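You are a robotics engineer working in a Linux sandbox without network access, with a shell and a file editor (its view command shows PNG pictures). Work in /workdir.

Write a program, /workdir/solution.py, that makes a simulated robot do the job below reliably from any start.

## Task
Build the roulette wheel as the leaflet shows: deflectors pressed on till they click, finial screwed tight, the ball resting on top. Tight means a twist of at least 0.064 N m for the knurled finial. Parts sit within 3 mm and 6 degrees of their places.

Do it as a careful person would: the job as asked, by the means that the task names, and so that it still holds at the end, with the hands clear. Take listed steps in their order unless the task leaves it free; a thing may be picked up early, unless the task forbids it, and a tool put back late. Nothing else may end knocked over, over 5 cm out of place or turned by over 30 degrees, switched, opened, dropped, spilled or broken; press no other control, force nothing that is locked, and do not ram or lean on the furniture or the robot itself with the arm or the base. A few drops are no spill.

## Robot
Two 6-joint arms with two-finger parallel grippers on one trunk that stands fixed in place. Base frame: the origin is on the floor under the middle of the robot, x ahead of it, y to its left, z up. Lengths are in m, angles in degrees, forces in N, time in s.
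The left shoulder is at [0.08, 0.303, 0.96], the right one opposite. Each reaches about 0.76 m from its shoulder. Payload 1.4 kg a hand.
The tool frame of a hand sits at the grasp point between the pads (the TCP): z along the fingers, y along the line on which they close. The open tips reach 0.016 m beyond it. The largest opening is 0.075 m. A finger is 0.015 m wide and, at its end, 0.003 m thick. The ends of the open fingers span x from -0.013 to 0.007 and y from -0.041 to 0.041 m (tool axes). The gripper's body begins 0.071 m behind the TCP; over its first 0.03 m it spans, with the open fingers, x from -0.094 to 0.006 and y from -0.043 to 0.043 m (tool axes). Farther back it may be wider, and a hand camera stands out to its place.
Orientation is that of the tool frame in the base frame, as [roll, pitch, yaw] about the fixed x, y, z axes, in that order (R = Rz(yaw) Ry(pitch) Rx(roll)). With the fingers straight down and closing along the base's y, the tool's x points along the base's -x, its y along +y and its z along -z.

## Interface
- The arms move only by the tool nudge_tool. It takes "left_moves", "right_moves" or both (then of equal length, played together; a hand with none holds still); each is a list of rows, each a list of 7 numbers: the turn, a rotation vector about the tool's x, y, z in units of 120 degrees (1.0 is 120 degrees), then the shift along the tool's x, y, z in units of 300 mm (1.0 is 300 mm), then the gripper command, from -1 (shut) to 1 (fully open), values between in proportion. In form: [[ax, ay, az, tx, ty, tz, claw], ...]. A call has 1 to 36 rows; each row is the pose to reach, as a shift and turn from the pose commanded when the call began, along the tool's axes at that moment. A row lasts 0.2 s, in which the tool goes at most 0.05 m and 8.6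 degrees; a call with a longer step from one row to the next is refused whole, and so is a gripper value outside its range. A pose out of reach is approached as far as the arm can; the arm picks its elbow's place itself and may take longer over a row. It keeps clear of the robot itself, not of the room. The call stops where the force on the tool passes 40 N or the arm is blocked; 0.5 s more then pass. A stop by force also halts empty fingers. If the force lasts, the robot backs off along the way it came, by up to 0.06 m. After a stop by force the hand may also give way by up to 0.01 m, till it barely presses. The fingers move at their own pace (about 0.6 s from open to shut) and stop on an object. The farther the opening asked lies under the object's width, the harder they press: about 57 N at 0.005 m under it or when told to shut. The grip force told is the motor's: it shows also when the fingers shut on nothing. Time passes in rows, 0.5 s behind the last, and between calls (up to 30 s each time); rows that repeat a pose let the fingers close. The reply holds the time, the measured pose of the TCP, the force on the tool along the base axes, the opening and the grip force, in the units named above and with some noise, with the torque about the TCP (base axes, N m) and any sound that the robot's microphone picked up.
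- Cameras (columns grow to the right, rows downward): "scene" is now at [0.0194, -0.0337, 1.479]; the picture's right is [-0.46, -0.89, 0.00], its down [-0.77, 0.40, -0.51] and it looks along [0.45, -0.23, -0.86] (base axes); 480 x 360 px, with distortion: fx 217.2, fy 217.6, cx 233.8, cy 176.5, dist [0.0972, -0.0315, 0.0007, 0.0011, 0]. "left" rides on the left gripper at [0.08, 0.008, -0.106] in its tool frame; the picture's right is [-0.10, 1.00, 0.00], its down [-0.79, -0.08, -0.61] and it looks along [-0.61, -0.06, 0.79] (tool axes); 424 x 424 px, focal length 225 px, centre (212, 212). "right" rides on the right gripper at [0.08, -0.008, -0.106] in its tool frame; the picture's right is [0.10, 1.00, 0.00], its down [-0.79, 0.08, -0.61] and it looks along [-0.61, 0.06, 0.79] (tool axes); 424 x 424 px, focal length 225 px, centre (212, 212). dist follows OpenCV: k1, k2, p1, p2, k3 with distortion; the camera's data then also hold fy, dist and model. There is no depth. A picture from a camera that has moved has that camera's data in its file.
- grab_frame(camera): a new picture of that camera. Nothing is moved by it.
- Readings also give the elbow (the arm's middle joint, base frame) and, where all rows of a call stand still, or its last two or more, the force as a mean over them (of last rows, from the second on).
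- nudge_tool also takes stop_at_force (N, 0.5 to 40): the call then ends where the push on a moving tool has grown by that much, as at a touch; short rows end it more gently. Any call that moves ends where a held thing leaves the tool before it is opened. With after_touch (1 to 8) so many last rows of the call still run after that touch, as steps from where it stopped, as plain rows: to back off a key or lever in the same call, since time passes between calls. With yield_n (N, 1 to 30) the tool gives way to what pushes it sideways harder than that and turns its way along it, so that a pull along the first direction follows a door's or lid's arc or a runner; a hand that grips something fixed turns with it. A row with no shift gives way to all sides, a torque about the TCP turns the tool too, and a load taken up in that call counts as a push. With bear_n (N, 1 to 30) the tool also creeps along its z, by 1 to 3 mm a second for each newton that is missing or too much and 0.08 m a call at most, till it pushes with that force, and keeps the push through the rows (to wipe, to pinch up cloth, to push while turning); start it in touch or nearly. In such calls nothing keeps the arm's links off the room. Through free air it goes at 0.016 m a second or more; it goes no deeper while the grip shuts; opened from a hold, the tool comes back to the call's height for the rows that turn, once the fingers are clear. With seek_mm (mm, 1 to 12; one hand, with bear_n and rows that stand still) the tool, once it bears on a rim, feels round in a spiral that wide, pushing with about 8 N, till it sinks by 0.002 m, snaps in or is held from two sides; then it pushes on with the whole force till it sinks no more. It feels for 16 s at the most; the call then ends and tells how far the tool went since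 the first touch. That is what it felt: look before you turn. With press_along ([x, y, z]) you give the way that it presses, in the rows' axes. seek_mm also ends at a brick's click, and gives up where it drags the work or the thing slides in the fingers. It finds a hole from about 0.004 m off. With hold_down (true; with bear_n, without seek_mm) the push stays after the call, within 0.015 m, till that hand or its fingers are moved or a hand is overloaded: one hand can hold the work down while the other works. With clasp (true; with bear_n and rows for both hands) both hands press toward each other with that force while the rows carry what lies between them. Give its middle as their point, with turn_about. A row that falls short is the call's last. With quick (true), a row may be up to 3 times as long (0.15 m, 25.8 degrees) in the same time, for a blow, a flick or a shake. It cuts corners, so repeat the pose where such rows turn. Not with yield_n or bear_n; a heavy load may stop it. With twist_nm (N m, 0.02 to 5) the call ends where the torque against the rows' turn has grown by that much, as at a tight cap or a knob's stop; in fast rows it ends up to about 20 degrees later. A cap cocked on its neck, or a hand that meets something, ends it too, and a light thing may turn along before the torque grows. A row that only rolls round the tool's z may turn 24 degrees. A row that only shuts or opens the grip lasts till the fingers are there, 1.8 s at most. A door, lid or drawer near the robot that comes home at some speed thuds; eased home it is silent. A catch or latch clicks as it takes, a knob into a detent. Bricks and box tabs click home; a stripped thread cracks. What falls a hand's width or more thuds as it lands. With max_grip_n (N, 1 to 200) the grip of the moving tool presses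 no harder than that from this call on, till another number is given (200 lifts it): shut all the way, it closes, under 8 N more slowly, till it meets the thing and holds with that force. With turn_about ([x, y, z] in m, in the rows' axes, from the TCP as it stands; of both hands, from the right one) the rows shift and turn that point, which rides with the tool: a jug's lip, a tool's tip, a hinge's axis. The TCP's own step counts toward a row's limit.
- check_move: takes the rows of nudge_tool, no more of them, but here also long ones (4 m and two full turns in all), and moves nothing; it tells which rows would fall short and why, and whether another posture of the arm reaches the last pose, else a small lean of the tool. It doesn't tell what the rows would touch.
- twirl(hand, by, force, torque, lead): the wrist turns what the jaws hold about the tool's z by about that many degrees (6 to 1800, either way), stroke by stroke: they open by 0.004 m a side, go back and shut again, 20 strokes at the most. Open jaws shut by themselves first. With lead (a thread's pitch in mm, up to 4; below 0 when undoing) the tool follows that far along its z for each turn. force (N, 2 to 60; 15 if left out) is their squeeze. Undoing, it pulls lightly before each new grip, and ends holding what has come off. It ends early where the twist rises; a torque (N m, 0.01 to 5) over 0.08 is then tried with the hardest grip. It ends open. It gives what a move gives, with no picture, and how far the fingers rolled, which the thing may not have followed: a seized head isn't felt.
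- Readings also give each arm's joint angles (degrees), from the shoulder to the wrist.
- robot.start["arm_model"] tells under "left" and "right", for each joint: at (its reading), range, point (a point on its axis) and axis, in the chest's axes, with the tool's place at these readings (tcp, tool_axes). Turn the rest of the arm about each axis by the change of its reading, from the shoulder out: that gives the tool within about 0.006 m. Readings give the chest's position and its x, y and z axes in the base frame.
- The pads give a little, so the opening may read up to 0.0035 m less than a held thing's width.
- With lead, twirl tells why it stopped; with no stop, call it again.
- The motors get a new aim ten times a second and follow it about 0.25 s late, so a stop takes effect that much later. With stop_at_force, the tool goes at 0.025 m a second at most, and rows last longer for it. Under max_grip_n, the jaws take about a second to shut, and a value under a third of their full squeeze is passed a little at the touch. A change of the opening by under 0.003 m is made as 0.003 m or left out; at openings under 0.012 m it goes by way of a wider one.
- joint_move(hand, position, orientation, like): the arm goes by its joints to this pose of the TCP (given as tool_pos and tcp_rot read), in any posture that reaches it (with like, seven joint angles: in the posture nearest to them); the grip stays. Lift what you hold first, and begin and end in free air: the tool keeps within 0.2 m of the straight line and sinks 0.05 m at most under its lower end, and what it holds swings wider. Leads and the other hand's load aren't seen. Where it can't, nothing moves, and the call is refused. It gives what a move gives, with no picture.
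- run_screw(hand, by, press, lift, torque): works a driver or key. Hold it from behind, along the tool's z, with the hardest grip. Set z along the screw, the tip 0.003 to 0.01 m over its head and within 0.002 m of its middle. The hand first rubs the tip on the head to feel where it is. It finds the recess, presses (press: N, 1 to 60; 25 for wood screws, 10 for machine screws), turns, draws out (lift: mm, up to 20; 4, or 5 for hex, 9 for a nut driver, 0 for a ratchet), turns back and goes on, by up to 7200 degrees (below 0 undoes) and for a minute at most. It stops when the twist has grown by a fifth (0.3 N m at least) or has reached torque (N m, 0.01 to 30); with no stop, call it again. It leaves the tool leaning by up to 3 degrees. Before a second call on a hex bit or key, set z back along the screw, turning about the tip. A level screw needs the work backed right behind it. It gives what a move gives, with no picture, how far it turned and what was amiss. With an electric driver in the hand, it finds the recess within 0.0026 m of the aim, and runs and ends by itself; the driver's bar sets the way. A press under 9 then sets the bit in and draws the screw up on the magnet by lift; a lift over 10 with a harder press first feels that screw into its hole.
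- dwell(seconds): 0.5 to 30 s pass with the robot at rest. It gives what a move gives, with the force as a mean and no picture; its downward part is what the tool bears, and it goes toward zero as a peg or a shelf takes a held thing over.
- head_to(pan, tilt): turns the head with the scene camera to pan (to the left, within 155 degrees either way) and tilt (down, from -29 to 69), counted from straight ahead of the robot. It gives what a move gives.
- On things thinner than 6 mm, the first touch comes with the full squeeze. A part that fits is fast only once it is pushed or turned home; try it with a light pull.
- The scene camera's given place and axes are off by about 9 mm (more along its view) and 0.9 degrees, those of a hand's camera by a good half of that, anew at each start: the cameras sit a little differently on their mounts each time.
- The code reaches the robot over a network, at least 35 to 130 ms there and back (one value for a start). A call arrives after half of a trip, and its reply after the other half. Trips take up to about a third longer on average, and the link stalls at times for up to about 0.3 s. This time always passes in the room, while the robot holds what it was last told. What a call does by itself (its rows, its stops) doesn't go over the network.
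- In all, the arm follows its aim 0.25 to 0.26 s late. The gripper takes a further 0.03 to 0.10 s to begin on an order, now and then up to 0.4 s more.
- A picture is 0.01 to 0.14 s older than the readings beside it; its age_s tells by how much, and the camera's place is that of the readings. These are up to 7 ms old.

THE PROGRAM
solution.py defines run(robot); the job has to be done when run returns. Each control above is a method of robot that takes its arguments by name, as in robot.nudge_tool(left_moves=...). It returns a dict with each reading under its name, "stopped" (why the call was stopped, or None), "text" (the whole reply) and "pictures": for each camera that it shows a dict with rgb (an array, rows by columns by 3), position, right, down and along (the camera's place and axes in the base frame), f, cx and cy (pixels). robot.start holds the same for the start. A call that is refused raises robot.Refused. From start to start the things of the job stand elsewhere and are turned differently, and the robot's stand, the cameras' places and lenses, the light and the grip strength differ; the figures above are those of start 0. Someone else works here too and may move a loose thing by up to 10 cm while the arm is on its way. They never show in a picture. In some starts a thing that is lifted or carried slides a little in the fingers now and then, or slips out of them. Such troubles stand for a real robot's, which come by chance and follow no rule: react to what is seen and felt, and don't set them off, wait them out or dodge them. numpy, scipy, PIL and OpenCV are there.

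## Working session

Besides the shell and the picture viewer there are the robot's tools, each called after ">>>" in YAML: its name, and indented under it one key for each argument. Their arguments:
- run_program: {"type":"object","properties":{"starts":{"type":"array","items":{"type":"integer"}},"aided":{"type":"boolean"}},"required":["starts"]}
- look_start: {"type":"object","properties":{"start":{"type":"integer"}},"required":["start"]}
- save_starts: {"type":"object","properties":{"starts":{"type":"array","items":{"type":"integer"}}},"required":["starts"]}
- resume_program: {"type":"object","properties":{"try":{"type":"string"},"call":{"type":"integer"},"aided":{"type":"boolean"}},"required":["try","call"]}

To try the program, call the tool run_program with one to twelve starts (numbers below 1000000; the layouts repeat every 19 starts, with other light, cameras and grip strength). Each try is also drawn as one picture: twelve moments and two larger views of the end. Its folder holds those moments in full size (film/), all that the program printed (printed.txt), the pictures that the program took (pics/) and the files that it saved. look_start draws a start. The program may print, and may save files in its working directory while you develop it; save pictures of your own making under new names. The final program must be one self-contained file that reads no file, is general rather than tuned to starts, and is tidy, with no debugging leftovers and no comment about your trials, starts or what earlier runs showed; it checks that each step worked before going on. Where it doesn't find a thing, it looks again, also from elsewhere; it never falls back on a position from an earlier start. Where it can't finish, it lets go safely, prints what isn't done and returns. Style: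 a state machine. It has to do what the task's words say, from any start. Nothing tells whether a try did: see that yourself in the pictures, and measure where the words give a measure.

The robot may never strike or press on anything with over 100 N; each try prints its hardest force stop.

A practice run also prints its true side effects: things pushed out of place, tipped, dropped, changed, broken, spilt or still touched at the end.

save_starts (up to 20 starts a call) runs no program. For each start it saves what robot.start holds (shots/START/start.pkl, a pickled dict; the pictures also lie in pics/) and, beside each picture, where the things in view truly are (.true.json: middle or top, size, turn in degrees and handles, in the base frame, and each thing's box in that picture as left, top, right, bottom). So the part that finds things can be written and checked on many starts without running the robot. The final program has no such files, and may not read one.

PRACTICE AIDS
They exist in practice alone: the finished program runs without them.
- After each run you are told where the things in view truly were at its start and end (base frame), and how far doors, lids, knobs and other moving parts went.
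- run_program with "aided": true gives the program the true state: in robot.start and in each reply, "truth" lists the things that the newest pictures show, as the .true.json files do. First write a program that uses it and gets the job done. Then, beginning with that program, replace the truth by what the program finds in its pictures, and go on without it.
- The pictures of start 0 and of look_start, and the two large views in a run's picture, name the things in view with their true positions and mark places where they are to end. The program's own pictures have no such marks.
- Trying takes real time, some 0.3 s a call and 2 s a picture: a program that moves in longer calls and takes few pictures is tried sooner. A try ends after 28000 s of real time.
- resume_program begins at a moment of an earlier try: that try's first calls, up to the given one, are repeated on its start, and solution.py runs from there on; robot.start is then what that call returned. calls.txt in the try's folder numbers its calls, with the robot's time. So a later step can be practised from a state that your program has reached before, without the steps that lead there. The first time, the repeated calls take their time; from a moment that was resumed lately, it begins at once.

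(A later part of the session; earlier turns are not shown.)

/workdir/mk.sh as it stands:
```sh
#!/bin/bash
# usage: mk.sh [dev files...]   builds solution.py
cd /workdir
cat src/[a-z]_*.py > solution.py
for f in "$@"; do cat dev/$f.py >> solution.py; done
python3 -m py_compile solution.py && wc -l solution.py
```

```bash
cd /workdir && cat src/f_bench.py
```

```text
# ------------------------------------------------------------------------- the bench and its motions

class Bench:
    """What is known of the table, and the moves and looks that do not touch anything."""
    PARKED = np.array([55, -20, 100, 80, 0, 0]) * DEG

    def __init__(self, robot):
        self.robot = robot
        self.calibration = Calibration()
        self.arms = [Arm(robot, side, self.calibration) for side in ('right', 'left')]
        self.bowl, self.leaflet = Thing(BOWL), Thing(LEAFLET, name='leaflet')
        self.parts = [Part(kind) for kind in KINDS.values() for _ in range(4 if kind.name == 'deflector' else 1)]
        self.leads, self.suspects, self.mistaken, self.bad_spots = [], [], {}, []
        self.border = None
        self.working = None
        self.calibrated = set()
        self.bowl_found = False
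        self.random = np.random.default_rng(0)

    def things(self, *without):
        """All that stands on the table."""
        return [thing for thing in [self.bowl, self.leaflet] + self.parts
                if thing.place is not None and thing not in without and thing.carrier not in self.arms]

    def loose(self, *without):
        return [thing for thing in self.things(self.bowl, self.leaflet, *without) if not thing.carrier]

    # ---- moving through the air

    def parking(self, arm):
        return self.PARKED * [arm.sign, 1, 1, 1, 1, 1]

    def use(self, arm):
        """One arm works at a time; the other waits out of the way."""
        if self.working not in (None, arm):
            self.travel(self.working, self.calibration.hand(self.working, self.parking(self.working)))
        self.working = arm

    def detours(self, arm, T):
        """Postures above a pose and nearer to the shoulder, with what each costs."""
        up, back = grid([0, 0.03, 0.07, 0.12, 0.18], [0, 0.03, 0.08, 0.16]).T
        inward = -level(heading(pos(T) - arm.chain.base))
        q = arm.joints_for(pose(pos(T) + np.outer(up, UP) + np.outer(back, inward), axes(T)))
        usable = arm.chain.slack(q) > min(2 * DEG, arm.chain.slack(q[0]) - 1e-6)
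        strain = np.maximum(arm.chain.strain(q) - arm.chain.strain(q[0]), 0)
        return q[usable], (up + 1.3 * back + 0.2 * strain)[usable]

    def travel(self, arm, goal, margin=0.022, pace=1.0):
        """Takes the hand to a true pose, over and round whatever is in the way."""
        self.use(arm)
        things = self.things()

        def room(q):
            return arm.clearance(self.calibration.hand(arm, q), things, floor=0.025)

        def is_free(a, b, least):
            count = 3 + int(abs(b - a).max() / (2.5 * DEG))
            return np.all(room(np.linspace(a, b, count)) > least)

        (exits, exit_costs), (entries, entry_costs) = self.detours(arm, arm.pose), self.detours(arm, goal)
        first, last = exits[0], entries[0]
        if arm.chain.slack(last) < 0:
            raise Trouble('a pose is out of reach')
        near_start, near_goal = (min(margin, room(q) - 2 * MM) for q in (first, last))
        short = norm(pos(goal) - pos(arm.pose)) < 0.08
        if is_free(first, last, min(near_start, near_goal) if short else margin):
            return arm.swing(last, pace=pace)
        exit_room, entry_room = room(exits), room(entries)
        for k in np.argsort(np.add.outer(exit_costs, entry_costs), axis=None):
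            i, j = divmod(k, len(entries))
            if (min(exit_room[i], entry_room[j]) > margin and is_free(first, exits[i], near_start)
                    and is_free(entries[j], last, near_goal) and is_free(exits[i], entries[j], margin)):
                for q in [exits[i]] * bool(i) + [entries[j]] * bool(j):
                    arm.swing(q, pace)
                return arm.swing(last, pace)
        raise Trouble('no free way for the hand')

    # ---- looking

    def viewpoints(self, arm, target, distance, yaw=None, pitch=0.0, aim=18 * DEG):
        """Hand poses from which the camera sees the target below the fingers, the best first."""
        radial = heading(target - arm.chain.base)
        turn, tip, farther = grid(steps(120, 10) * DEG, np.arange(0, 61, 6) * DEG, [1, 1.2, 1.5, 2]).T
        R = hand_axes(radial + turn, tip)
        ray = np.array([-math.sin(aim), 0, math.cos(aim)])
        T = pose(target - np.einsum('nij,nj->ni', R, pos(arm.mount) + np.outer(distance * farther, ray)), R)
        q = arm.joints_for(T)
        order = np.argsort(abs(wrap(radial + turn - (radial if yaw is None else yaw))) + 2 * abs(tip - pitch)
                           + 3 * farther + arm.chain.strain(q))
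        screens = [Thing(BARE_BOWL, self.bowl.pose), self.leaflet]
        for k in order[(arm.chain.slack(q[order]) > 6 * DEG) & (q[order, 2] > 38 * DEG)]:
            eye = pos(T[k] @ arm.mount)
            if (not any(screen.hides(target[None], eye)[0] for screen in screens)
                    and arm.clearance(T[k], self.things(), floor=0.025) > 0.022):
                yield T[k]

    def look_at(self, arm, target, distance, **wishes):
        for T in self.viewpoints(arm, target, distance, **wishes):
            self.travel(arm, T)
            return arm.view()
        raise Trouble('no place to look from')

    def arm_for(self, place):
        """The arm that is best put to look at a place, ready to do so."""
        arm = min(self.arms, key=lambda arm: arm.distance(place) - 0.1 * (arm is self.working)
                  - 0.1 * (arm in self.calibrated) + 0.3 * (arm.distance(place) > 0.68))
        self.calibrate(arm)
        return arm

    def accept(self, view, thing, found, least):
        """Takes a fit into the calibration, if it is good and no great surprise."""
        step = gap(found.pose, thing.pose)
        surprise = step @ np.linalg.solve(self.calibration.doubt(view, thing), step)
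        trace('see', thing.name, found.score, found.count, surprise, step / spread(MM, DEG))
        if found.score < least or found.count < 15 or surprise > 30:
            return False
        self.calibration.learn(view, thing, found)
        return True

    def see_bowl(self, view):
        doubt, prior = self.calibration.doubt(view, self.bowl), self.bowl.pose
        others = [part for part in self.parts if part.carrier]
        start = search(view, BARE_BOWL, prior, doubt, others).pose
        play = min(3 / math.sqrt(np.linalg.inv(doubt)[5, 5]), math.pi / 4)
        if play > 2.5 * DEG:
            turns = steps(play, 0.25 * DEG)
            pegs = view.outline(PEGS_ALONE, start, whole=True)
            scores = view.score(pegs, start @ upright((0, 0, 0), turns), 1) - 0.1 * (turns / play) ** 2
            start = start @ upright((0, 0, 0), turns[scores.argmax()])
        return self.accept(view, self.bowl, fit([(view, BOWL)], start, prior, doubt, (2, 1.5), others), 0.7)

    def see(self, view, thing, slack=0.0):
        """Tells whether a view shows a thing at about its place, and learns from that."""
        if self.bowl in (thing, thing.carrier):
            return self.see_bowl(view)
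        found = search(view, thing.shape, thing.pose, self.calibration.doubt(view, thing), self.things(thing))
        if thing is self.leaflet:
            return self.accept(view, thing, found, 0.7)
        seen = self.accept(view, thing, judged(view, thing.kind, found), thing.kind.least - slack)
        if seen and thing.name == 'wheel':
            thing.place = thing.place @ upright((0, 0, 0), green_pocket(view, thing.pose) or 0.0)
        return seen

    def check_bowl(self, view):
        """The bowl must show at its place, unless the wheel in the hand hides most of it."""
        held = [view.arm.held] if view.arm.held else []
        if not self.see_bowl(view) and len(view.outline(BOWL, self.bowl.pose, held)) > 80:
            self.bowl_found = False
            raise Trouble('the bowl is not where it was')

    def close_view(self, arm, part, turn=0.0):
        return self.look_at(arm, part.centre, 0.17 + part.kind.radius, yaw=heading(part.centre - arm.chain.base) + turn)

    def see_held(self, view):
        """Finds how the part lies between the fingers."""
        part, turn = view.arm.held, np.kron(np.eye(2), axes(view.hand))
        prior = view.hand @ part.gripped
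        play = turn @ variances(np.array([1.5, 0.4, 1.0]) * MM, np.array([0.4, 0.5, 1.5]) * DEG) @ turn.T
        found = search(view, part.shape, prior, play + misreading(view.eye, part))
        doubt = play + misreading(view.eye, part, 5)
        part.place = inv(view.hand) @ moved(prior, play @ np.linalg.solve(doubt, gap(found.pose, prior)))
        trace('held', found.score, found.count, gap(part.place, part.gripped) / spread(MM, DEG))
        return found.score

    # ---- finding the bowl

    def park(self):
        """Takes both arms up and aside, before anything is known of the table."""
        for arm in self.arms:
            arm.glide(raised(arm.read, max(1.04 - arm.read[2, 3], 0.001)))
            arm.swing(self.parking(arm))

    def head_look(self, pan, tilt):
        self.robot.head_to(pan=float(pan), tilt=float(tilt))
        return head_view(self.robot.grab_frame(camera='scene')['pictures']['scene'])

    def spot_bowl(self):
        """The bowl and the leaflet, as the head's camera sees them."""
        self.use(None)
        first = self.robot.start['head pan, tilt'][0]
        for turn in (0, -30, 30, -60, 60):
            view = self.head_look(first + turn, 50)
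            place, score = spot_bowl(view)
            if score > 0.5:
                if self.calibrated:
                    return place, self.leaflet.pose
                leaflet, contrast = spot_leaflet(view, place)
                if contrast > 0.25:
                    return place, leaflet
        raise Trouble('the bowl and the leaflet were not found')

    def find_bowl(self):
        """Finds the bowl from afar, then exactly.  At first, its side that faces the leaflet is the back."""
        place, leaflet = self.spot_bowl()
        if not self.calibrated:
            self.calibration.put(self.leaflet, leaflet, standing(0.015, 3 * DEG))
        front = self.bowl if self.calibrated else self.leaflet
        self.calibration.put(self.bowl, upright([*place[:2], TABLE], heading(front.pose[:, 0])),
                             standing(0.015, 12 * DEG))
        if self.calibrated:
            arm = min(self.calibrated, key=lambda arm: arm.distance(place))
            if not self.see_bowl(self.look_at(arm, place + 0.05 * UP, 0.27, pitch=10 * DEG)):
                raise Trouble('the bowl is not where it seemed to be')
        else:
            self.arm_for(place)
            self.leaflet.place = moved(leaflet, [*(pos(self.bowl.pose) - place)[:2], 0, 0, 0, 0])
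        self.bowl_found = True

    def calibrate(self, arm):
        """Finds the camera's place on the hand and the arm's errors, from looks into the bowl."""
        if arm in self.calibrated:
            return
        self.use(arm)
        centre = pos(self.bowl.pose) + 0.05 * UP
        radial, views = heading(centre - arm.chain.base), []
        for turn, pitch, distance in ((0, 10, 0.27), (-50, 10, 0.24), (50, 10, 0.24), (0, 30, 0.23)):
            goal = next(self.viewpoints(arm, centre, distance, radial + turn * DEG, pitch * DEG), None)
            if goal is not None:
                self.travel(arm, goal)
                views.append(arm.picture())
        saved, (arm.mount, score) = self.calibration.save(), fit_mount(arm.first_mount, views)
        if score < 0.4 or not all(self.see_bowl(view.without_hand()) for view in views):
            self.calibration.restore(saved)
            self.bowl_found = False
            raise Trouble(f'the {arm.side} camera did not see the bowl where it was')
        self.calibrated.add(arm)

    # ---- finding the parts

    def masked(self, view, *without):
        """The view with all known things left out, after learning from them."""
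        for thing in self.things(*without):
            if not thing.carrier and view.share_in_sight(thing) > 0.3:
                self.see(view, thing)
        for thing in self.things(*without):
            self.mask(view, thing)
        return view

    def mask(self, view, thing):
        view.cover_shape(thing.shape, thing.pose, 3 if isinstance(thing, Part) else 5)
        if thing.name == 'ball':
            view.cover_shape(STAND, raised(thing.pose, -0.01))

    def scan(self, centre, radius):
        """Masked views that between them show the table round a place."""
        cells = grid(centre[0] + steps(radius, 0.02), centre[1] + steps(radius, 0.02), [TABLE + 5 * MM])
        cells = cells[(norm(cells - centre) < radius) & (cells[:, 0] > 0.2) & (self.leaflet.local(cells)[:, 1] < -0.1)
                      & (np.minimum(*[arm.distance(cells) for arm in self.arms]) < 0.77)
                      & (clearance(cells[:, None], self.things()) > 0.015)]
        views, unaimed = [], norm(cells - centre) < 0.47
        while len(views) < 20 and unaimed.any():
            gain = (norm(cells[unaimed, None] - cells) < 0.1) @ (1.3 - norm(cells - centre) / radius)
            if views and gain.max() < 4:
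                break
            target = cells[unaimed][gain.argmax()]
            unaimed &= norm(cells - target) > 0.06
            arm = self.arm_for(target)
            goal = next((T for T in self.viewpoints(arm, target, 0.26) if T[2, 3] > TABLE + 0.08), None)
            if goal is not None:
                self.travel(arm, goal)
                view = self.masked(arm.view())
                unseen = ~(view.takes_in(cells) & view.shows(view.project(cells[:, None] + 0.01 * level(QUARTERS))).all(1))
                cells, unaimed, views = cells[unseen], unaimed[unseen], views + [view]
                trace('scan', arm.side, target, len(cells))
        return views

    def look_for_parts(self, centre, radius):
        """Looks for the parts whose places are unknown, round a place."""
        views = self.scan(centre, radius)
        for kind in KINDS.values():
            lost = [part for part in self.parts if part.kind is kind and part.place is None]
            sightings = [(view, view.spot(kind, place)) for view in views * bool(lost)
                         for place in likely_places(view.without_hand(), kind, 8 if kind.paint is jagged else 3)]
            tried = []
            for view, found in sorted(sightings, key=lambda sighting: -sighting[1].score):
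                view.recall()
                T = view.hand @ found.pose
                if (lost and found.score > kind.least and view.shows(view.project(apply(T, kind.shape.centre[None])))[0]
                        and all(norm(pos(T) - other) > 0.012 for other in tried + self.mistaken.get(kind, []))):
                    tried.append(pos(T))
                    if self.confirm(lost[-1], T, view, views):
                        lost.pop()
        if self.border is None:
            self.border = ConvexHull(np.vstack([apply(thing.pose, thing.shape.points)[:, :2]
                                                for thing in self.things()])).equations

    def sighted(self, view, part, T):
        """Starts afresh with a part that a view seems to show at this pose."""
        self.put(part, T, 0.03)
        found = fit([(view, part.shape)], T, part.pose, self.calibration.doubt(view, part), (1.5, 1.5))
        self.accept(view, part, found, 0)

    def confirm(self, part, T, first, views):
        """Takes a part to be where the first view seems to show it, if two more or a close one agree."""
        self.put(part, T, 0.03)
        saved = self.calibration.save()
        self.sighted(first, part, T)
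        others = [view for view in views if view is not first and view.share_in_sight(part) > 0.6]
        votes = [self.see(view, part) for view in sorted(others, key=lambda view: norm(view.eye - part.centre))[:3]]
        trace('try', part.name, part.centre, tilt_of(part.pose) / DEG, votes)
        confirmed = votes.count(True) > 1 and not part.askew
        if not confirmed:
            try:
                view = self.masked(self.close_view(first.arm, part), part)
                found = view.spot(part.kind, part.centre * [1, 1, 0] + TABLE * UP)
                trace('close', found.score)
                if found.score > part.kind.least:
                    self.sighted(view, part, view.hand @ found.pose)
                confirmed = found.score > part.kind.least or self.see(view, part)
            except Trouble as trouble:
                print(f'No close look at a possible {part.name}: {trouble}')
        if not confirmed:
            self.calibration.restore(saved)
            part.place = None
            return False
        trace('found', part.name, part.centre, tilt_of(part.pose) / DEG)
        for view in views:
            view.recall()
            self.mask(view, part)
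        return True

    def put(self, part, T, shift):
        """Notes that a part lies on the table at about this pose; flat, unless it plainly leans."""
        part.inspected, part.tried = False, []
        turn = 12 * DEG if 1 < part.kind.copies < 36 else 0.1 * DEG
        if tilt_of(T) > 4 * DEG:
            return self.calibration.put(part, T, variances([shift, shift, 3 * MM, 4 * DEG, 4 * DEG, 4 * DEG]))
        floor = part.kind.floors[abs(TABLE + part.kind.floors - T[2, 3]).argmin()]
        self.calibration.put(part, upright([*pos(T)[:2], TABLE + floor], heading(T[:, 0])), standing(shift, turn))
```

```bash
cd /workdir && cat src/h_handling.py
```

```text
# ------------------------------------------------------------------------------------- handling

@dataclass
class Carry:
    """Which arm takes which part by which grasp, and the pose in which the part is to end."""
    cost: float
    part: Part = None
    arm: Arm = None
    grasp: tuple = None
    goal: np.ndarray = None
    seat: np.ndarray = None    # With a seat, the goal is in the bowl's frame; without, on the table.


class Handler(Bench):
    """Plans how to carry parts, picks them up and sets them down.

    Costs of grasps are tables like a kind's grasps: a row for each turn in which the part looks
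    alike.  A part that is taken by one grasp can be left by any other in the same column.
    """
    GAP, RAIL, RELAY_COST = 6 * MM, 0.045, 0.7

    def outside(self, points):
        """How far points lie outside the part of the table that the things stood on."""
        return (points[..., :2] @ self.border[:, :2].T + self.border[:, 2]).max(-1)

    def room(self, hands, opening, things):
        """The hand's clearance at these poses; away from the things, the table may have a rail."""
        points = apply(hands, hand_points(opening))
        body = points[:, 2 * len(FINGER.points):]
        height = body[..., 2] - TABLE
        low = height < self.RAIL
        height[low] = np.minimum(height[low], 0.03 - self.outside(body[low]))
        return np.min([clearance(points, things, 0.012), height.min(-1) - 5 * MM,
                       10 * (points[..., 2].min(-1) - TABLE)], 0)

    def grasp_costs(self, arm, part, T, lift=0.05, gap=GAP, columns=True, without=()):
        """What each grasp costs for the part at a pose and up to `lift` above; infinite if it fails."""
        hands, opening = T @ part.kind.grasps, part.kind.width + 2 * gap
        pitch, slope = np.arctan2(-hands[..., 2, 0], -hands[..., 2, 2]), abs(hands[..., 2, 1])
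        usable = columns & (abs(pitch - 12 * DEG) < 52 * DEG) & (slope < 0.5)
        usable[usable] = arm.chain.slack(arm.chain.inverse(hands[usable])) > -8 * DEG
        costs = np.full(usable.shape, np.inf)
        if usable.any():
            hands, pitch, slope = hands[usable], pitch[usable], slope[usable]
            q = arm.joints_for(np.array([hands, raised(hands, lift)]))
            slack = arm.chain.slack(q).min(0)
            room = np.where(slack > 3 * DEG, 1.0, 0.0)
            for height in (0, 0.02):
                free = room > 0
                room[free] = np.minimum(room[free], self.room(raised(hands[free], height), opening,
                                                              self.things(part, *without)))
            posture = 0.1 * abs(q[0, :, 5]) + np.maximum(25 * DEG - slack, 0) + 0.3 * arm.chain.strain(q).max(0)
            tips = apply(hands, np.array([[0, opening / 2, TIP], [0, -opening / 2, TIP]]))
            risk = 100 * np.maximum(6 * MM - room, 0) + 30 * np.maximum(self.outside(tips).max(-1), 0)
            costs[usable] = np.where(room > 0, abs(pitch) + np.maximum(-pitch, 0) + slope + posture + risk, np.inf)
        return costs + abs(part.kind.yaw) * (part.name == 'deflector') + 20 * part.kind.pinch

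    def lying_on(self, part):
        """The loose parts that cover some of this one."""
        points = apply(part.pose, part.shape.points)
        return [other for other in self.loose(part)
                if other.askew and other.centre[2] > part.centre[2] and other.hides(points, part.centre + UP).any()]

    def take_costs(self, arm, part, without=()):
        costs = np.full(part.kind.grasps.shape[:2], np.inf)
        if part.carrier is arm:
            costs[part.grasp] = 0
        elif part.carrier not in self.arms and set(self.lying_on(part)) <= set(without):
            costs = self.grasp_costs(arm, part, part.pose, without=without)
            for line in part.tried:
                costs += 2 * ((part.pose @ part.kind.grasps)[..., :3, 1] @ line) ** 6
        return costs

    def seat_costs(self, arm, part, seat):
        kind = part.kind
        costs = 2 * self.grasp_costs(arm, part, self.bowl.pose @ raised(seat, kind.drop),
                                     SPINDLE_TOP + 0.025 - kind.seat - kind.drop, 4 * MM)
        if part.name == 'deflector':
            costs[:, kind.yaw != 0] = np.inf
        if part.name == 'finial':
            stroke = np.isfinite(costs).sum(0)
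            costs += np.where(stroke > 6, 25 / np.maximum(stroke, 1), np.inf)
        return costs

    def plan_fitting(self, part, seat, takes, gives):
        """The best way to carry a part straight to its seat."""
        carries = []
        if part.carrier is self.bowl:
            takes = gives = {arm: takes[arm] + gives[arm] for arm in self.arms}
        for arm in self.arms:
            totals = takes[arm].min(0) + gives[arm].min(0)
            column = totals.argmin()
            i, j = takes[arm][:, column].argmin(), gives[arm][:, column].argmin()
            carries.append(Carry(totals[column], part, arm, (i, column), seat @ part.kind.turns[j - i], seat))
        return min(carries, key=lambda carry: carry.cost)

    def free_spots(self, part, away):
        """Poses on the table with room round them, at least so far away from the part, in no order."""
        centre = pos(self.bowl.pose)
        spots = self.random.permutation(grid(centre[0] + steps(0.6, 0.015), centre[1] + steps(0.6, 0.015), [TABLE]))
        spots = spots[(self.outside(spots) < 0.01 - part.kind.radius) & (norm(spots - part.centre) > away)]
        for bad in self.bad_spots:
            spots = spots[norm(spots - bad) > 0.06]
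        discs = spots[:, None] + 5 * MM * UP + (part.kind.radius + 8 * MM) * np.vstack(
            [size * level(np.arange(16) * math.pi / 8) for size in (0, 0.35, 0.7, 1)])
        spots = spots[clearance(discs, self.things(part)) > 0.012]
        return upright(spots, self.random.uniform(0, 2 * math.pi, len(spots)))

    def plan_relay(self, part, takes, gives=None, rest=np.eye(4)):
        """The best way to set a part down elsewhere, flat or as `rest` tells, and to go on from there."""
        def onward(T):
            if gives is None:
                return norm(pos(T) - pos(part.pose))
            costs = [(self.grasp_costs(arm, part, T, columns=worthwhile(gives[arm])).min(0) + gives[arm].min(0)).min()
                     for arm in self.arms]
            return min(*costs, 20 + 10 * norm(pos(T) - pos(self.bowl.pose)))

        def worthwhile(costs):
            return costs.min(0) < costs.min() + 0.8

        best, tried = Carry(np.inf), 0
        for T in self.free_spots(part, 0.04 + part.kind.radius * (gives is None))[:250] @ rest:
            for arm in self.arms:
                puts = self.grasp_costs(arm, part, T, columns=worthwhile(takes[arm]))
                totals = takes[arm].min(0) + puts.min(0) + self.RELAY_COST + 0.5 * (arm not in self.calibrated)
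                column = totals.argmin()
                if totals[column] < best.cost:
                    i, j = takes[arm][:, column].argmin(), puts[:, column].argmin()
                    carry = Carry(totals[column] + onward(T), part, arm, (i, column), T @ part.kind.turns[j - i])
                    best, tried = min(best, carry, key=lambda carry: carry.cost), tried + 1
            if tried > (25 if best.cost < 20 else 60):
                break
        return best

    def plan(self, parts, seats):
        """The best next carry that brings one of the parts to one of the seats, or nearer to it."""
        takes = {part: {arm: self.take_costs(arm, part) for arm in self.arms} for part in parts}
        gives = [{arm: self.seat_costs(arm, parts[0], seat) for arm in self.arms} for seat in seats]
        best = min([Carry(np.inf)] + [self.plan_fitting(part, seat, takes[part], give) for part in parts
                                      for seat, give in zip(seats, gives) if not part.askew or part.carrier is self.bowl],
                   key=lambda carry: carry.cost)

        def least(costs):
            return min(table.min() for table in costs.values())

        part, give = min(parts, key=lambda part: least(takes[part])), min(gives, key=least, default=None)
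        if not np.isfinite(least(takes[part])) or part.carrier is self.bowl or (part.name == 'ball' and best.part):
            return best
        if give is None or best.cost > least(takes[part]) + least(give) + 2 * self.RELAY_COST:
            best = min(best, self.plan_relay(part, takes[part], give), key=lambda carry: carry.cost)
        return best if best.part else self.plan_turn(part, takes[part])

    def plan_turn(self, part, takes):
        """Lays a part that is on its side so that it can be stood up from there."""
        kind = part.kind
        if not kind.sideways.any() or (tilt_of(part.pose) < 60 * DEG and not part.carrier):
            return Carry(np.inf)
        standing_up = np.where(kind.sideways | (kind.pitch > 55 * DEG), np.inf, np.zeros(kind.grasps.shape[:2]))
        lying = pose([-kind.height / 2, 0, kind.radius], rot([0, math.pi / 2, 0]))
        return self.plan_relay(part, takes, dict.fromkeys(self.arms, standing_up), lying)

    def in_the_way(self, parts):
        """A loose part without which one of these could be gripped."""
        for part in parts:
            loose = sorted(self.loose(part), key=lambda other: norm(other.centre - part.centre) - other.kind.radius)
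            for without in [[other] for other in loose[:4]] + [loose[:2], loose[:4]]:
                if any(np.isfinite(self.take_costs(arm, part, without)).any() for arm in self.arms):
                    yield without[0]

    # ---- doing

    def inspect(self, part):
        """Looks closely at a part and at what stands round it; tells whether it is there."""
        arm = self.arm_for(part.centre)
        for turn in (0, 50, -50):
            view = self.close_view(arm, part, turn * DEG)
            if view.share_in_sight(self.bowl) > 0.4:
                self.check_bowl(view)
            if self.see(view, part) and (part.name != 'wheel' or green_pocket(view, part.pose) is not None):
                self.suspects += [other for other in self.loose(part) if view.share_in_sight(other) > 0.8
                                  and not self.see(view, other) and not other.inspected
                                  and norm(other.centre - part.centre) < 0.08 + other.kind.radius]
                return True
        return False

    def pick(self, carry):
        """Grips the part and lifts it, unless it is on its spindle already."""
        arm, part, kind = carry.arm, carry.part, carry.part.kind
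        grasp, above = kind.grasps[carry.grasp], kind.height - kind.lows[0] + 8 * MM
        part.inspected = False
        part.tried.append((part.pose @ grasp)[:3, 1])
        self.calibrate(arm)
        self.travel(arm, raised(part.pose @ grasp, above + 0.03))
        arm.set_opening(kind.width + 2 * self.GAP + 3 * MM)
        for height in (above, 4 * MM, 0):
            if not self.see(arm.view(), part, 0.1) and height > 4 * MM:
                self.suspects.append(part)
                raise Trouble(f'the {part.name} does not show under the hand')
            arm.settle(raised(part.pose @ grasp, height), within=0.8 * MM + height / 5)
            trace('settled', gap(arm.pose, raised(part.pose @ grasp, height)) / spread(MM, DEG))
        self.see(arm.view(), part, 0.1)
        arm.set_opening(0, max_grip_n=200)
        step = gap(inv(arm.pose) @ part.pose, inv(grasp))
        trace('gripped', arm.opening / MM, arm.reply[arm.side + '_gripper_force'], step / spread(MM, DEG))
        if abs(arm.opening + MM - kind.width) > 4 * MM:
            arm.set_opening(max(arm.opening, kind.width) + 2 * self.GAP)
            self.suspects.append(part)
            raise Trouble(f'the fingers did not close on the {part.name}')
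        if part.askew:
            self.leads.append(pos(part.pose))
        threaded = part.carrier is self.bowl
        part.carrier, part.grasp, arm.held = arm, carry.grasp, part
        part.place = part.gripped = moved(inv(grasp), step * [1, 0, 1, 0, 1, 0])
        if not threaded:
            arm.rise(0.04)
            self.check_grip(arm)

    def check_grip(self, arm):
        if arm.opening < arm.held.kind.width - 6 * MM:
            part, arm.held = arm.held, None
            self.lose(part)
            raise Trouble(f'the {part.name} slipped out of the fingers')

    def lose(self, part):
        self.leads.append(pos(part.pose) * [1, 1, 0] + TABLE * UP)
        part.carrier = part.place = None

    def release(self, arm, gap):
        part, arm.held = arm.held, None
        arm.set_opening(arm.opening + 2 * gap)
        part.hand_over(self.bowl)

    def set_down(self, carry):
        arm, part = carry.arm, carry.part
        self.see_held(arm.view())
        T = carry.goal @ inv(part.place)
        self.travel(arm, raised(T, 0.04))
        self.check_grip(arm)
        self.bad_spots.append(pos(carry.goal))
        arm.settle(raised(T, 0.012), within=2 * MM)
        for depth in (3 * MM, 8 * MM, 13 * MM):
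            arm.line(raised(T, -depth), touching=True)
            trace('down', gap(arm.pose, T) / spread(MM, DEG), arm.force)
            if arm.pose[2, 3] > T[2, 3] - depth + 3 * MM:
                break
        if arm.pose[2, 3] > T[2, 3] + 7 * MM:
            raise Trouble(f'the {part.name} did not get down to the table')
        self.bad_spots.pop()
        arm.rise(0, touching=True)
        self.release(arm, self.GAP)
        self.put(part, pose([*pos(part.pose)[:2], carry.goal[2, 3]], axes(carry.goal)), 3 * MM)
        arm.rise(part.kind.height + 0.02)
```

```bash
cd /workdir && cat src/k_fitting.py src/z_machine.py; cat dev/dbg.py
```

```text
# -------------------------------------------------------------------------------------- fitting

class Fitter(Handler):
    """Fits the held part into the bowl.  Heights count from the part's goal."""
    TWIST, TWIST_GRIP, THREAD, THREAD_PITCH, MOST_STROKES = 0.11, 16, 6 * MM, 1 * MM, 50
    AIMS = np.array(5 * [(0, 0)] + [(1.5, 0), (-1.5, 0), (0, 1.5), (0, -1.5), (3, 0), (-3, 0)]) * MM
    LEANS = np.array([(0, 0), (0, 0), (0, -2), (0, 2), (2, 0), (-2, 0), (0, -4), (0, 4), (0, 0)]) * DEG

    def hand_at(self, carry, height, aside=0.0):
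        return pose(height * UP + aside) @ self.bowl.pose @ carry.goal @ inv(carry.part.place)

    def offset(self, carry):
        return pos(carry.part.pose) - pos(self.bowl.pose @ carry.goal)

    def look(self, carry):
        """Where the part is from its goal, by sight."""
        self.check_grip(carry.arm)
        view = carry.arm.view()
        self.see_held(view)
        self.check_bowl(view)
        return self.offset(carry)

    def align(self, carry, height, within):
        self.look(carry)
        carry.arm.settle(self.hand_at(carry, height), within)
        trace('aligned', height / MM, gap(carry.arm.pose, self.hand_at(carry, height)) / spread(MM, DEG))

    def approach(self, carry):
        kind = carry.part.kind
        self.travel(carry.arm, self.hand_at(carry, max(SPINDLE_TOP, kind.gate) + 0.025 - kind.seat))
        self.align(carry, kind.gate - kind.seat + 0.012, 1.2 * MM)

    def lower(self, carry, height, aside=0.0, **options):
        """Lowers the part, which the soft arm does gently; gives the height at which it then is."""
        carry.arm.line(self.hand_at(carry, height, aside), touching=True, **options)
        trace('lower', height / MM, self.offset(carry) / MM, carry.arm.force, carry.arm.sounds, carry.arm.reply['stopped'])
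        return self.offset(carry)[2]

    def wriggle(self, carry, height):
        """Lowers the part slowly, in small circles, so that it finds its way over an edge."""
        arm, u = carry.arm, np.arange(1, 31) / 30
        circles = 2 * MM * np.minimum(u / 0.2, (1 - u) / 0.15).clip(0, 1)[:, None] * level(u * 8 * math.pi)
        step = gap(arm.command_for(self.hand_at(carry, height)), arm.command)
        path = moved(arm.command, np.outer(u, step))
        arm.send(pose(pos(path) + circles, axes(path)), touching=True)
        trace('wriggle', height / MM, self.offset(carry) / MM, arm.force)
        return self.offset(carry)[2]

    def dabs(self, carry):
        """Dabs the part onto its peg or spindle again and again; yields how far it sank and missed the aim.

        The camera cannot tell how far off the part is, but where it rests on the top, that is known.
        """
        arm, part, gate = carry.arm, carry.part, carry.part.kind.gate - carry.part.kind.seat
        self.approach(carry)
        self.look(carry)
        for count, (along, across) in enumerate(self.AIMS):
            aim = along * unit(np.cross(arm.pose[:3, 1], -UP)) + across * arm.pose[:3, 1]
            arm.dab(self.hand_at(carry, gate, aim))
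            sunk = gate - self.look(carry)[2]
            trace('dab', count, self.offset(carry) / MM, aim / MM, arm.force)
            if sunk < (0 if count else 3.3 * MM):
                ray = pos(part.place) - pos(arm.mount)
                shift = pose(ray * sunk / (arm.pose[2, :3] @ ray))
                part.place, part.gripped = shift @ part.place, shift @ part.gripped
            trace('rests', self.offset(carry) / MM)
            yield sunk, norm((self.offset(carry) - aim)[:2])
            self.lower(carry, gate + 5 * MM, self.offset(carry) * [1, 1, 0])
        raise Trouble(f'the {part.name} did not go on')

    def engage(self, carry):
        """Gets the part onto the spindle, unless it was gripped there."""
        kind, offset = carry.part.kind, self.offset(carry)
        if norm(offset[:2]) < 5 * MM and offset[2] < kind.gate - kind.seat:
            return
        for sunk, _ in self.dabs(carry):
            if sunk > 3.3 * MM:
                return

    def withdraw(self, carry, gap=4 * MM):
        arm = carry.arm
        arm.rise(0, touching=True)
        self.release(arm, gap)
        arm.rise(max(SPINDLE_TOP + TABLE + TIP + 0.015 - arm.pose[2, 3], 0.035))

    def press_on(self, carry):
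        """Presses a deflector onto its peg till it clicks."""
        carry.arm.sounds = ''
        for sunk, miss in self.dabs(carry):
            aside = self.offset(carry) * [1, 1, 0]
            for force in (8, 14, 22) if miss < 2 * MM or sunk > 3.3 * MM else ():
                self.lower(carry, 0, aside, push=-force * UP)
                if carry.arm.sounds:
                    return self.withdraw(carry, 3 * MM)

    def slide_down(self, carry):
        """Takes a ring over the spindle's shoulder and on as far as the hand can go; tells whether it got there."""
        kind = carry.part.kind
        shoulder, end = SHOULDER - kind.seat, kind.drop - 4 * MM
        height = self.offset(carry)[2]
        if height > shoulder - 3 * MM:
            self.align(carry, shoulder + 5 * MM, 0.5 * MM)
            height = self.wriggle(carry, shoulder - 7 * MM)
            if height > shoulder - 3 * MM:
                return False
        while height > kind.drop + 2 * MM:
            before, target = height, max(height - 0.012, end)
            height = self.lower(carry, target)
            if height > max(target + 5 * MM, kind.drop + 2 * MM):
                height = self.wriggle(carry, max(height - 8 * MM, end))
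                if height > before - 3 * MM:
                    return height < kind.drop + 2 * MM
        return True

    def slide_on(self, carry):
        """Slides a ring down the spindle.  One that sticks may lean in the fingers, so other leans are tried."""
        part = carry.part
        self.engage(carry)
        for change in np.diff(self.LEANS, axis=0):
            part.place, part.gripped = (moved(T, [0, 0, 0, *change, 0]) for T in (part.place, part.gripped))
            if self.slide_down(carry):
                return self.withdraw(carry)
            self.lower(carry, self.offset(carry)[2] + 5 * MM)
        raise Trouble(f'the {part.name} sticks on the spindle')

    def stroke_ends(self, carry):
        """How far the hand can swing about the spindle, anticlockwise and clockwise."""
        arm, angles = carry.arm, np.arange(-200, 201, 5) * DEG
        hands = self.bowl.pose @ upright((0, 0, 0), angles) @ carry.goal @ inv(carry.part.place)
        barred = angles[(arm.reaches(hands) < 8 * DEG) | (self.room(hands, 0.036, self.things()) < 3 * MM)]
        return (min(barred[barred > 0].min(initial=4) - 5 * DEG, 100 * DEG),
                max(barred[barred < 0].max(initial=-4) + 5 * DEG, -100 * DEG))

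    def swing_round(self, carry, start, end, height, **options):
        """Swings the hand about the spindle; gives the angle at which it then is."""
        arm, first = carry.arm, self.hand_at(carry, 0)

        def commands(u):
            turns = upright((0, 0, 0), start + u * (end - start))
            hands = raised(self.bowl.pose @ turns @ inv(self.bowl.pose) @ first, height)
            return arm.chain.forward(arm.joints_for(hands) + arm.sag)

        arm.send(arm.eased(commands), **options)
        return heading((inv(self.bowl.pose) @ arm.pose @ inv(first) @ self.bowl.pose)[:, 0])

    def tighten(self, carry):
        """Turns the finial stroke by stroke, till it takes the twist twice running."""
        arm, (back, forth) = carry.arm, self.stroke_ends(carry)
        trace('ends', back / DEG, forth / DEG)
        angle, height, stops = 0.0, min(self.offset(carry)[2], self.THREAD), 0
        for _ in range(self.MOST_STROKES):
            reached = self.swing_round(carry, angle, forth, height - 3 * MM, touching=True, twist_nm=self.TWIST)
            height = max(height - self.THREAD_PITCH * (angle - reached) / (2 * math.pi), 0)
            stops = stops + 1 if arm.reply['stopped'] else 0
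            trace('stroke', angle / DEG, reached / DEG, height / MM, self.offset(carry) / MM, arm.force, arm.reply[arm.side + '_ft_torque'], bool(arm.reply['stopped']))
            if stops > 1 and angle - reached < 20 * DEG:
                return
            arm.set_opening(carry.part.kind.width + 9 * MM)
            angle = self.swing_round(carry, reached, back, height)
            arm.settle(self.bowl.pose @ upright((0, 0, 0), angle) @ inv(self.bowl.pose) @ self.hand_at(carry, height),
                       1.2 * MM)
            arm.set_opening(0, max_grip_n=self.TWIST_GRIP)
            if arm.opening < carry.part.kind.width - 6 * MM:
                break
        raise Trouble('the finial did not get tight')

    def screw_on(self, carry):
        """Once it has been turned, the finial holds on to the bowl, so it is always let go before the hand lifts."""
        self.engage(carry)
        try:
            self.tighten(carry)
        finally:
            self.withdraw(carry)

    def lay_on(self, carry):
        """Lays the ball into the finial's cup."""
        self.approach(carry)
        self.align(carry, 4 * MM, 0.5 * MM)
        self.align(carry, 4 * MM, 0.5 * MM)
        self.lower(carry, -3 * MM)
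        self.withdraw(carry, 5 * MM)

    def seen_height(self, view, part, goal):
        """How far above its goal a view shows a part, on the goal's axis, and how well."""
        self.check_bowl(view)
        shifts, best = grid(steps(MM, 0.5 * MM), steps(MM, 0.5 * MM), steps(4 * MM, 0.5 * MM)), (0.0, 0.0)
        for height in np.arange(0, part.kind.gate - part.kind.seat + 8 * MM, 8 * MM):
            T = raised(self.bowl.pose @ goal, height)
            edges = view.outline(part.shape, T, self.things(part))
            scores = view.score_shifts(edges, T, shifts, 0.7) * min(len(edges) / 25, 1)
            best = max(best, (scores.max(), height + shifts[scores.argmax(), 2]))
        trace('height', part.name, best[0], best[1] / MM)
        return best[::-1]

    def is_home(self, carry):
        """Looks whether a fitted part sits at its seat; if not, notes where it is."""
        arm, part = carry.arm, carry.part
        for turn in (None, 40 * DEG, -40 * DEG):
            target = pos(self.bowl.pose @ carry.seat)
            view = arm.view() if turn is None else self.look_at(
                arm, target, 0.15 + SPINDLE_TOP - part.kind.seat, yaw=heading(target - arm.chain.base) + turn)
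            height, score = self.seen_height(view, part, carry.goal)
            shows = score > (0.7 if part.name == 'ball' else 0.35)
            if shows and height < (4.2 * MM if part.name == 'deflector' else 2.2 * MM):
                part.place = carry.goal
                return True
        part.place, part.inspected = raised(carry.goal, height), True
        if not shows:
            self.lose(part)
        return False


# ---------------------------------------------------------------------------- the state machine

State = Enum('State', 'START FIND_BOWL SURVEY CHOOSE SEARCH INSPECT PICK SET_DOWN FIT VERIFY RECOVER FINISH END')


class Builder(Fitter):
    """Each state is the method of its name, and gives the next state."""
    ORDER = 'spacer', 'bearing', 'wheel', 'cone', 'turret', 'cross', 'collar', 'finial', 'ball'
    MOST_TROUBLES, MOST_CARRIES = 8, 12

    def __init__(self, robot):
        super().__init__(robot)
        pegs = [('deflector', PEG_RADIUS * level(angle)) for angle in QUARTERS]
        self.todo = [(KINDS[name], pose(place + KINDS[name].seat * UP))
                     for name, place in pegs + [(name, 0) for name in self.ORDER]]
        self.fitted = []
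        self.carry = None
        self.troubles = self.carries = self.searches = 0

    def run(self):
        state = State.START
        while state is not State.END:
            trace('STATE', state.name, len(self.todo), self.arms[0].reply['clock'])
            try:
                state = getattr(self, 'on_' + state.name.lower())()
            except (Trouble, self.robot.Refused) as trouble:
                print(f'{state.name}: {trouble}')
                self.troubles += 1
                state = State.END if state is State.FINISH else State.RECOVER
        print('Not done: ' + ', '.join(kind.name for kind, _ in self.todo) if self.todo else 'The wheel is built.')

    def on_start(self):
        self.park()
        return State.FIND_BOWL

    def on_find_bowl(self):
        self.find_bowl()
        return State.CHOOSE

    def on_survey(self):
        self.look_for_parts(pos(self.bowl.pose), 0.56)
        return State.CHOOSE

    def seats(self, kind):
        return [seat for other, seat in self.todo if other is kind]

    def options(self, kind):
        """Carries in their order of rank: to lay flat what leans, for the next step, to clear its way."""
        for arm in self.arms:
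            if arm.held:
                if arm.held.kind is kind and self.bowl_found and self.troubles < (6 if kind.name == 'ball' else 2):
                    yield self.plan([arm.held], self.seats(kind))
                yield self.plan([arm.held], [])
                raise Trouble(f'no place for the {arm.held.name}')
        for part in self.loose():
            if part in self.suspects:
                yield Carry(np.inf, part)
        for part in self.loose():
            if part.askew:
                yield self.plan([part], self.seats(part.kind))
        wanted = [part for part in self.things(self.bowl, self.leaflet, *self.fitted) if part.kind is kind]
        if wanted:
            yield self.plan(wanted, self.seats(kind))
        for part in wanted:
            if not part.inspected:
                yield Carry(np.inf, part)
        for other in self.in_the_way(wanted):
            yield self.plan([other], [])

    def on_choose(self):
        if not self.todo or self.carries > self.MOST_CARRIES:
            return State.FINISH
        holding = any(arm.held for arm in self.arms)
        if not self.bowl_found and not (holding and self.troubles > 1):
            return State.FIND_BOWL
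        if self.border is None:
            return State.SURVEY
        if self.leads and not holding:
            return State.SEARCH
        self.carry = carry = next((carry for carry in self.options(self.todo[0][0]) if carry.part), None)
        if carry is None:
            return State.SEARCH
        trace('carry', carry.part.name, carry.cost, carry.arm and carry.arm.side, carry.arm and (carry.part.kind.pitch[carry.grasp[1]] / DEG), 'seat' if carry.seat is not None else 'table', None if carry.goal is None else pos(carry.goal))
        if carry.part.carrier in self.arms:
            return State.SET_DOWN if carry.seat is None else State.FIT
        return State.PICK if carry.part.inspected else State.INSPECT

    def on_search(self):
        """Looks for missing parts where they may have got to, or else everywhere."""
        if self.leads:
            place = self.leads.pop()
            if any(part.place is None for part in self.parts):
                self.look_for_parts(place, 0.15)
            return State.CHOOSE
        self.searches += 1
        if self.searches > 1:
            self.mistaken.clear()
        return State.SURVEY if self.searches < 4 else State.FINISH

    def on_inspect(self):
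        part = self.carry.part
        self.suspects = [other for other in self.suspects if other is not part]
        part.inspected = len(part.tried) < 4 and self.inspect(part)
        if not part.inspected:
            print(f'The {part.name} is not where it seemed to be.')
            self.mistaken.setdefault(part.kind, []).append(pos(part.pose))
            self.lose(part)
        return State.CHOOSE

    def on_pick(self):
        self.carries += 1
        self.pick(self.carry)
        return State.SET_DOWN if self.carry.seat is None else State.FIT

    def on_set_down(self):
        self.set_down(self.carry)
        return State.CHOOSE

    def on_fit(self):
        way = {'deflector': self.press_on, 'finial': self.screw_on, 'ball': self.lay_on}
        way.get(self.carry.part.name, self.slide_on)(self.carry)
        return State.VERIFY

    def on_verify(self):
        if not self.is_home(self.carry):
            raise Trouble(f'the {self.carry.part.name} is not at its seat')
        self.fitted.append(self.carry.part)
        self.todo = [step for step in self.todo if step[1] is not self.carry.seat]
        self.troubles = self.carries = self.searches = 0
        return State.CHOOSE

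    def on_recover(self):
        if self.troubles > self.MOST_TROUBLES:
            return State.FINISH
        if self.working:
            self.working.rise(max(TABLE + SPINDLE_TOP + 0.05 - self.working.pose[2, 3], 0))
        return State.CHOOSE

    def on_finish(self):
        for arm in self.arms:
            carry = arm.held and self.plan([arm.held], [])
            if carry and carry.part:
                self.set_down(carry)
        self.use(None)
        return State.END


def run(robot):
    Builder(robot).run()

import pickle, time, traceback
np.set_printoptions(linewidth=200,suppress=True,precision=2)
class Rec:
    def __init__(s,robot): s.r=robot; s.start=robot.start; s.Refused=robot.Refused; s.log=[]; s.pics=0; s.marks=[]
    def __getattr__(s,name):
        def call(**kw):
            try: rep=getattr(s.r,name)(**kw)
            except s.Refused as e: s.log.append((name,kw,{'refused':str(e)},None)); raise
            if name!='grab_frame': rep={k:v for k,v in rep.items() if k!='pictures'}
            s.log.append((name,kw,rep,None))
            if name=='grab_frame': rep['pictures'][kw['camera']]['call']=len(s.log)
            if rep.get('heard'): print('   HEARD',rep['heard'],'call',len(s.log))
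            if rep.get('stopped'): print('   STOPPED',str(rep['stopped'])[:80],'call',len(s.log))
            return rep
        return call
_print=print
_LOG=open('log.txt','w')
def print(*a): _print(*a,file=_LOG,flush=True)
def show_truth(robot,name):
    T=[r for n,kw,r,_ in robot.log if n=='grab_frame'][-1].get('truth') or []; bw=[t for t in T if 'bowl' in t['name']]
    for t in T:
        if name in t['name'] and bw and norm(np.subtract(t['centre'],bw[0]['centre'])[:2])<0.15:
            B=upright([*bw[0]['centre'][:2],TABLE],bw[0]['yaw']*DEG); print('  TRUTH',t['name'],(np.array(t['centre'])-pos(B))@axes(B)*1e3,'yaw',t['yaw']-bw[0]['yaw'],'tilt',t['tilt'])
_verify=Builder.on_verify
def _v(self):
    name=self.carry.part.name; r=_verify(self); show_truth(self.robot,name); return r
Builder.on_verify=_v
_accept=Bench.accept
def _a(self,view,thing,found,*a,**k):
    ROBOT.marks.append((view.call,thing.name,view.camera,thing.pose,found.pose,found.score)); global _CALL; _CALL=view.call
    r=_accept(self,view,thing,found,*a,**k); _CALL=None; return r
Bench.accept=_a; _CALL=None
_held=Bench.see_held
def _h(self,view,*a,**k):
    p=view.arm.held; T=p.pose; r=_held(self,view,*a,**k); ROBOT.marks.append((view.call,p.name,view.camera,T,p.pose,0.0)); return r
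Bench.see_held=_h
_init=HandView.__init__
def _i(self,arm,picture): _init(self,arm,picture); self.call=picture.get('call',0)
HandView.__init__=_i
def trace(*items):
    if items[0]=='STATE': items+=('cpu',int(time.process_time()))
    print(*[f'{x:.2f}' if isinstance(x,float) else x for x in items],f'#{_CALL or len(ROBOT.log)}')
def run(robot):
    global ROBOT,B
    ROBOT=Rec(robot); B=Builder(ROBOT)
    try: B.run()
    except Exception: print(traceback.format_exc()); _print(traceback.format_exc()[-400:])
    _print('left',[k.name for k,_ in B.todo],'cpu',int(time.process_time()))
    pickle.dump((robot.start,ROBOT.log,ROBOT.marks),open('log.pkl','wb'))
```

```bash
cd /workdir && ./mk.sh dbg && cat dev/sm.py dev/lg.sh dev/p.py
```

```text
2183 solution.py
"""sm.py runprefix: compact summary of each run's log"""
import sys,glob,re,os
for d in sorted(glob.glob(f'/workdir/runs/{sys.argv[1]}*'),key=lambda d:(d.split('/')[-1][:3],int(d.split('start')[-1]))):
    if not os.path.exists(d+'/log.txt'): continue
    L=open(d+'/log.txt').read().split('\n'); out=[]; dabs=0; carry=''
    for l in L:
        w=l.split()
        if not w: continue
        if w[0]=='carry': carry=f"{w[1][:4]}{'' if len(w)<6 else '/'+w[3][0]+w[4].split('.')[0]}"
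        elif w[0]=='dab': dabs+=1
        elif w[0]=='STATE':
            if dabs: out[-1]+=f'x{dabs}'; dabs=0
            if w[1]=='FIT': out.append(carry)
            elif w[1]=='SET_DOWN': out.append('('+carry+')')
            elif w[1] in('SEARCH','SURVEY','FIND_BOWL'): out.append(w[1][:4]+w[-1])
        elif w[0] in ('STOPPED','Traceback') or w[0].endswith(':') or w[0] in('The','No','Not'): out.append('<'+l.strip()[:90]+'>')
        elif w[0]=='HEARD' and 'snap' not in l and 'click' not in l: out.append('<'+l.strip()[:50]+'>')
    print(os.path.basename(d),' '.join(out))
#!/bin/bash
# lg.sh start from to [regex]
d=$(ls -d /workdir/runs/*start$1 | tail -1); [ -d /workdir/runs/$1 ] && d=/workdir/runs/$1
awk -v a=$2 -v b=$3 '{n=split($0,x,"#"); if (n>1) k=x[n]+0; if (k>=a && k<=b) print}' $d/log.txt | grep -E "${4:-.}" | sed -E 's/ +/ /g; s/\[ /[/g' | cut -c1-${W:-150}
import re
def sub(f,a,b,n=1):
    s=open(f).read(); assert s.count(a)>=1,(f,a[:60]); assert n==0 or s.count(a)==1,('many',a[:60]); open(f,'w').write(s.replace(a,b))
def between(f,a,b,new):
    s=open(f).read(); i=s.index(a); j=s.index(b,i+1) if b else len(s); open(f,'w').write(s[:i]+new+s[j:])
```

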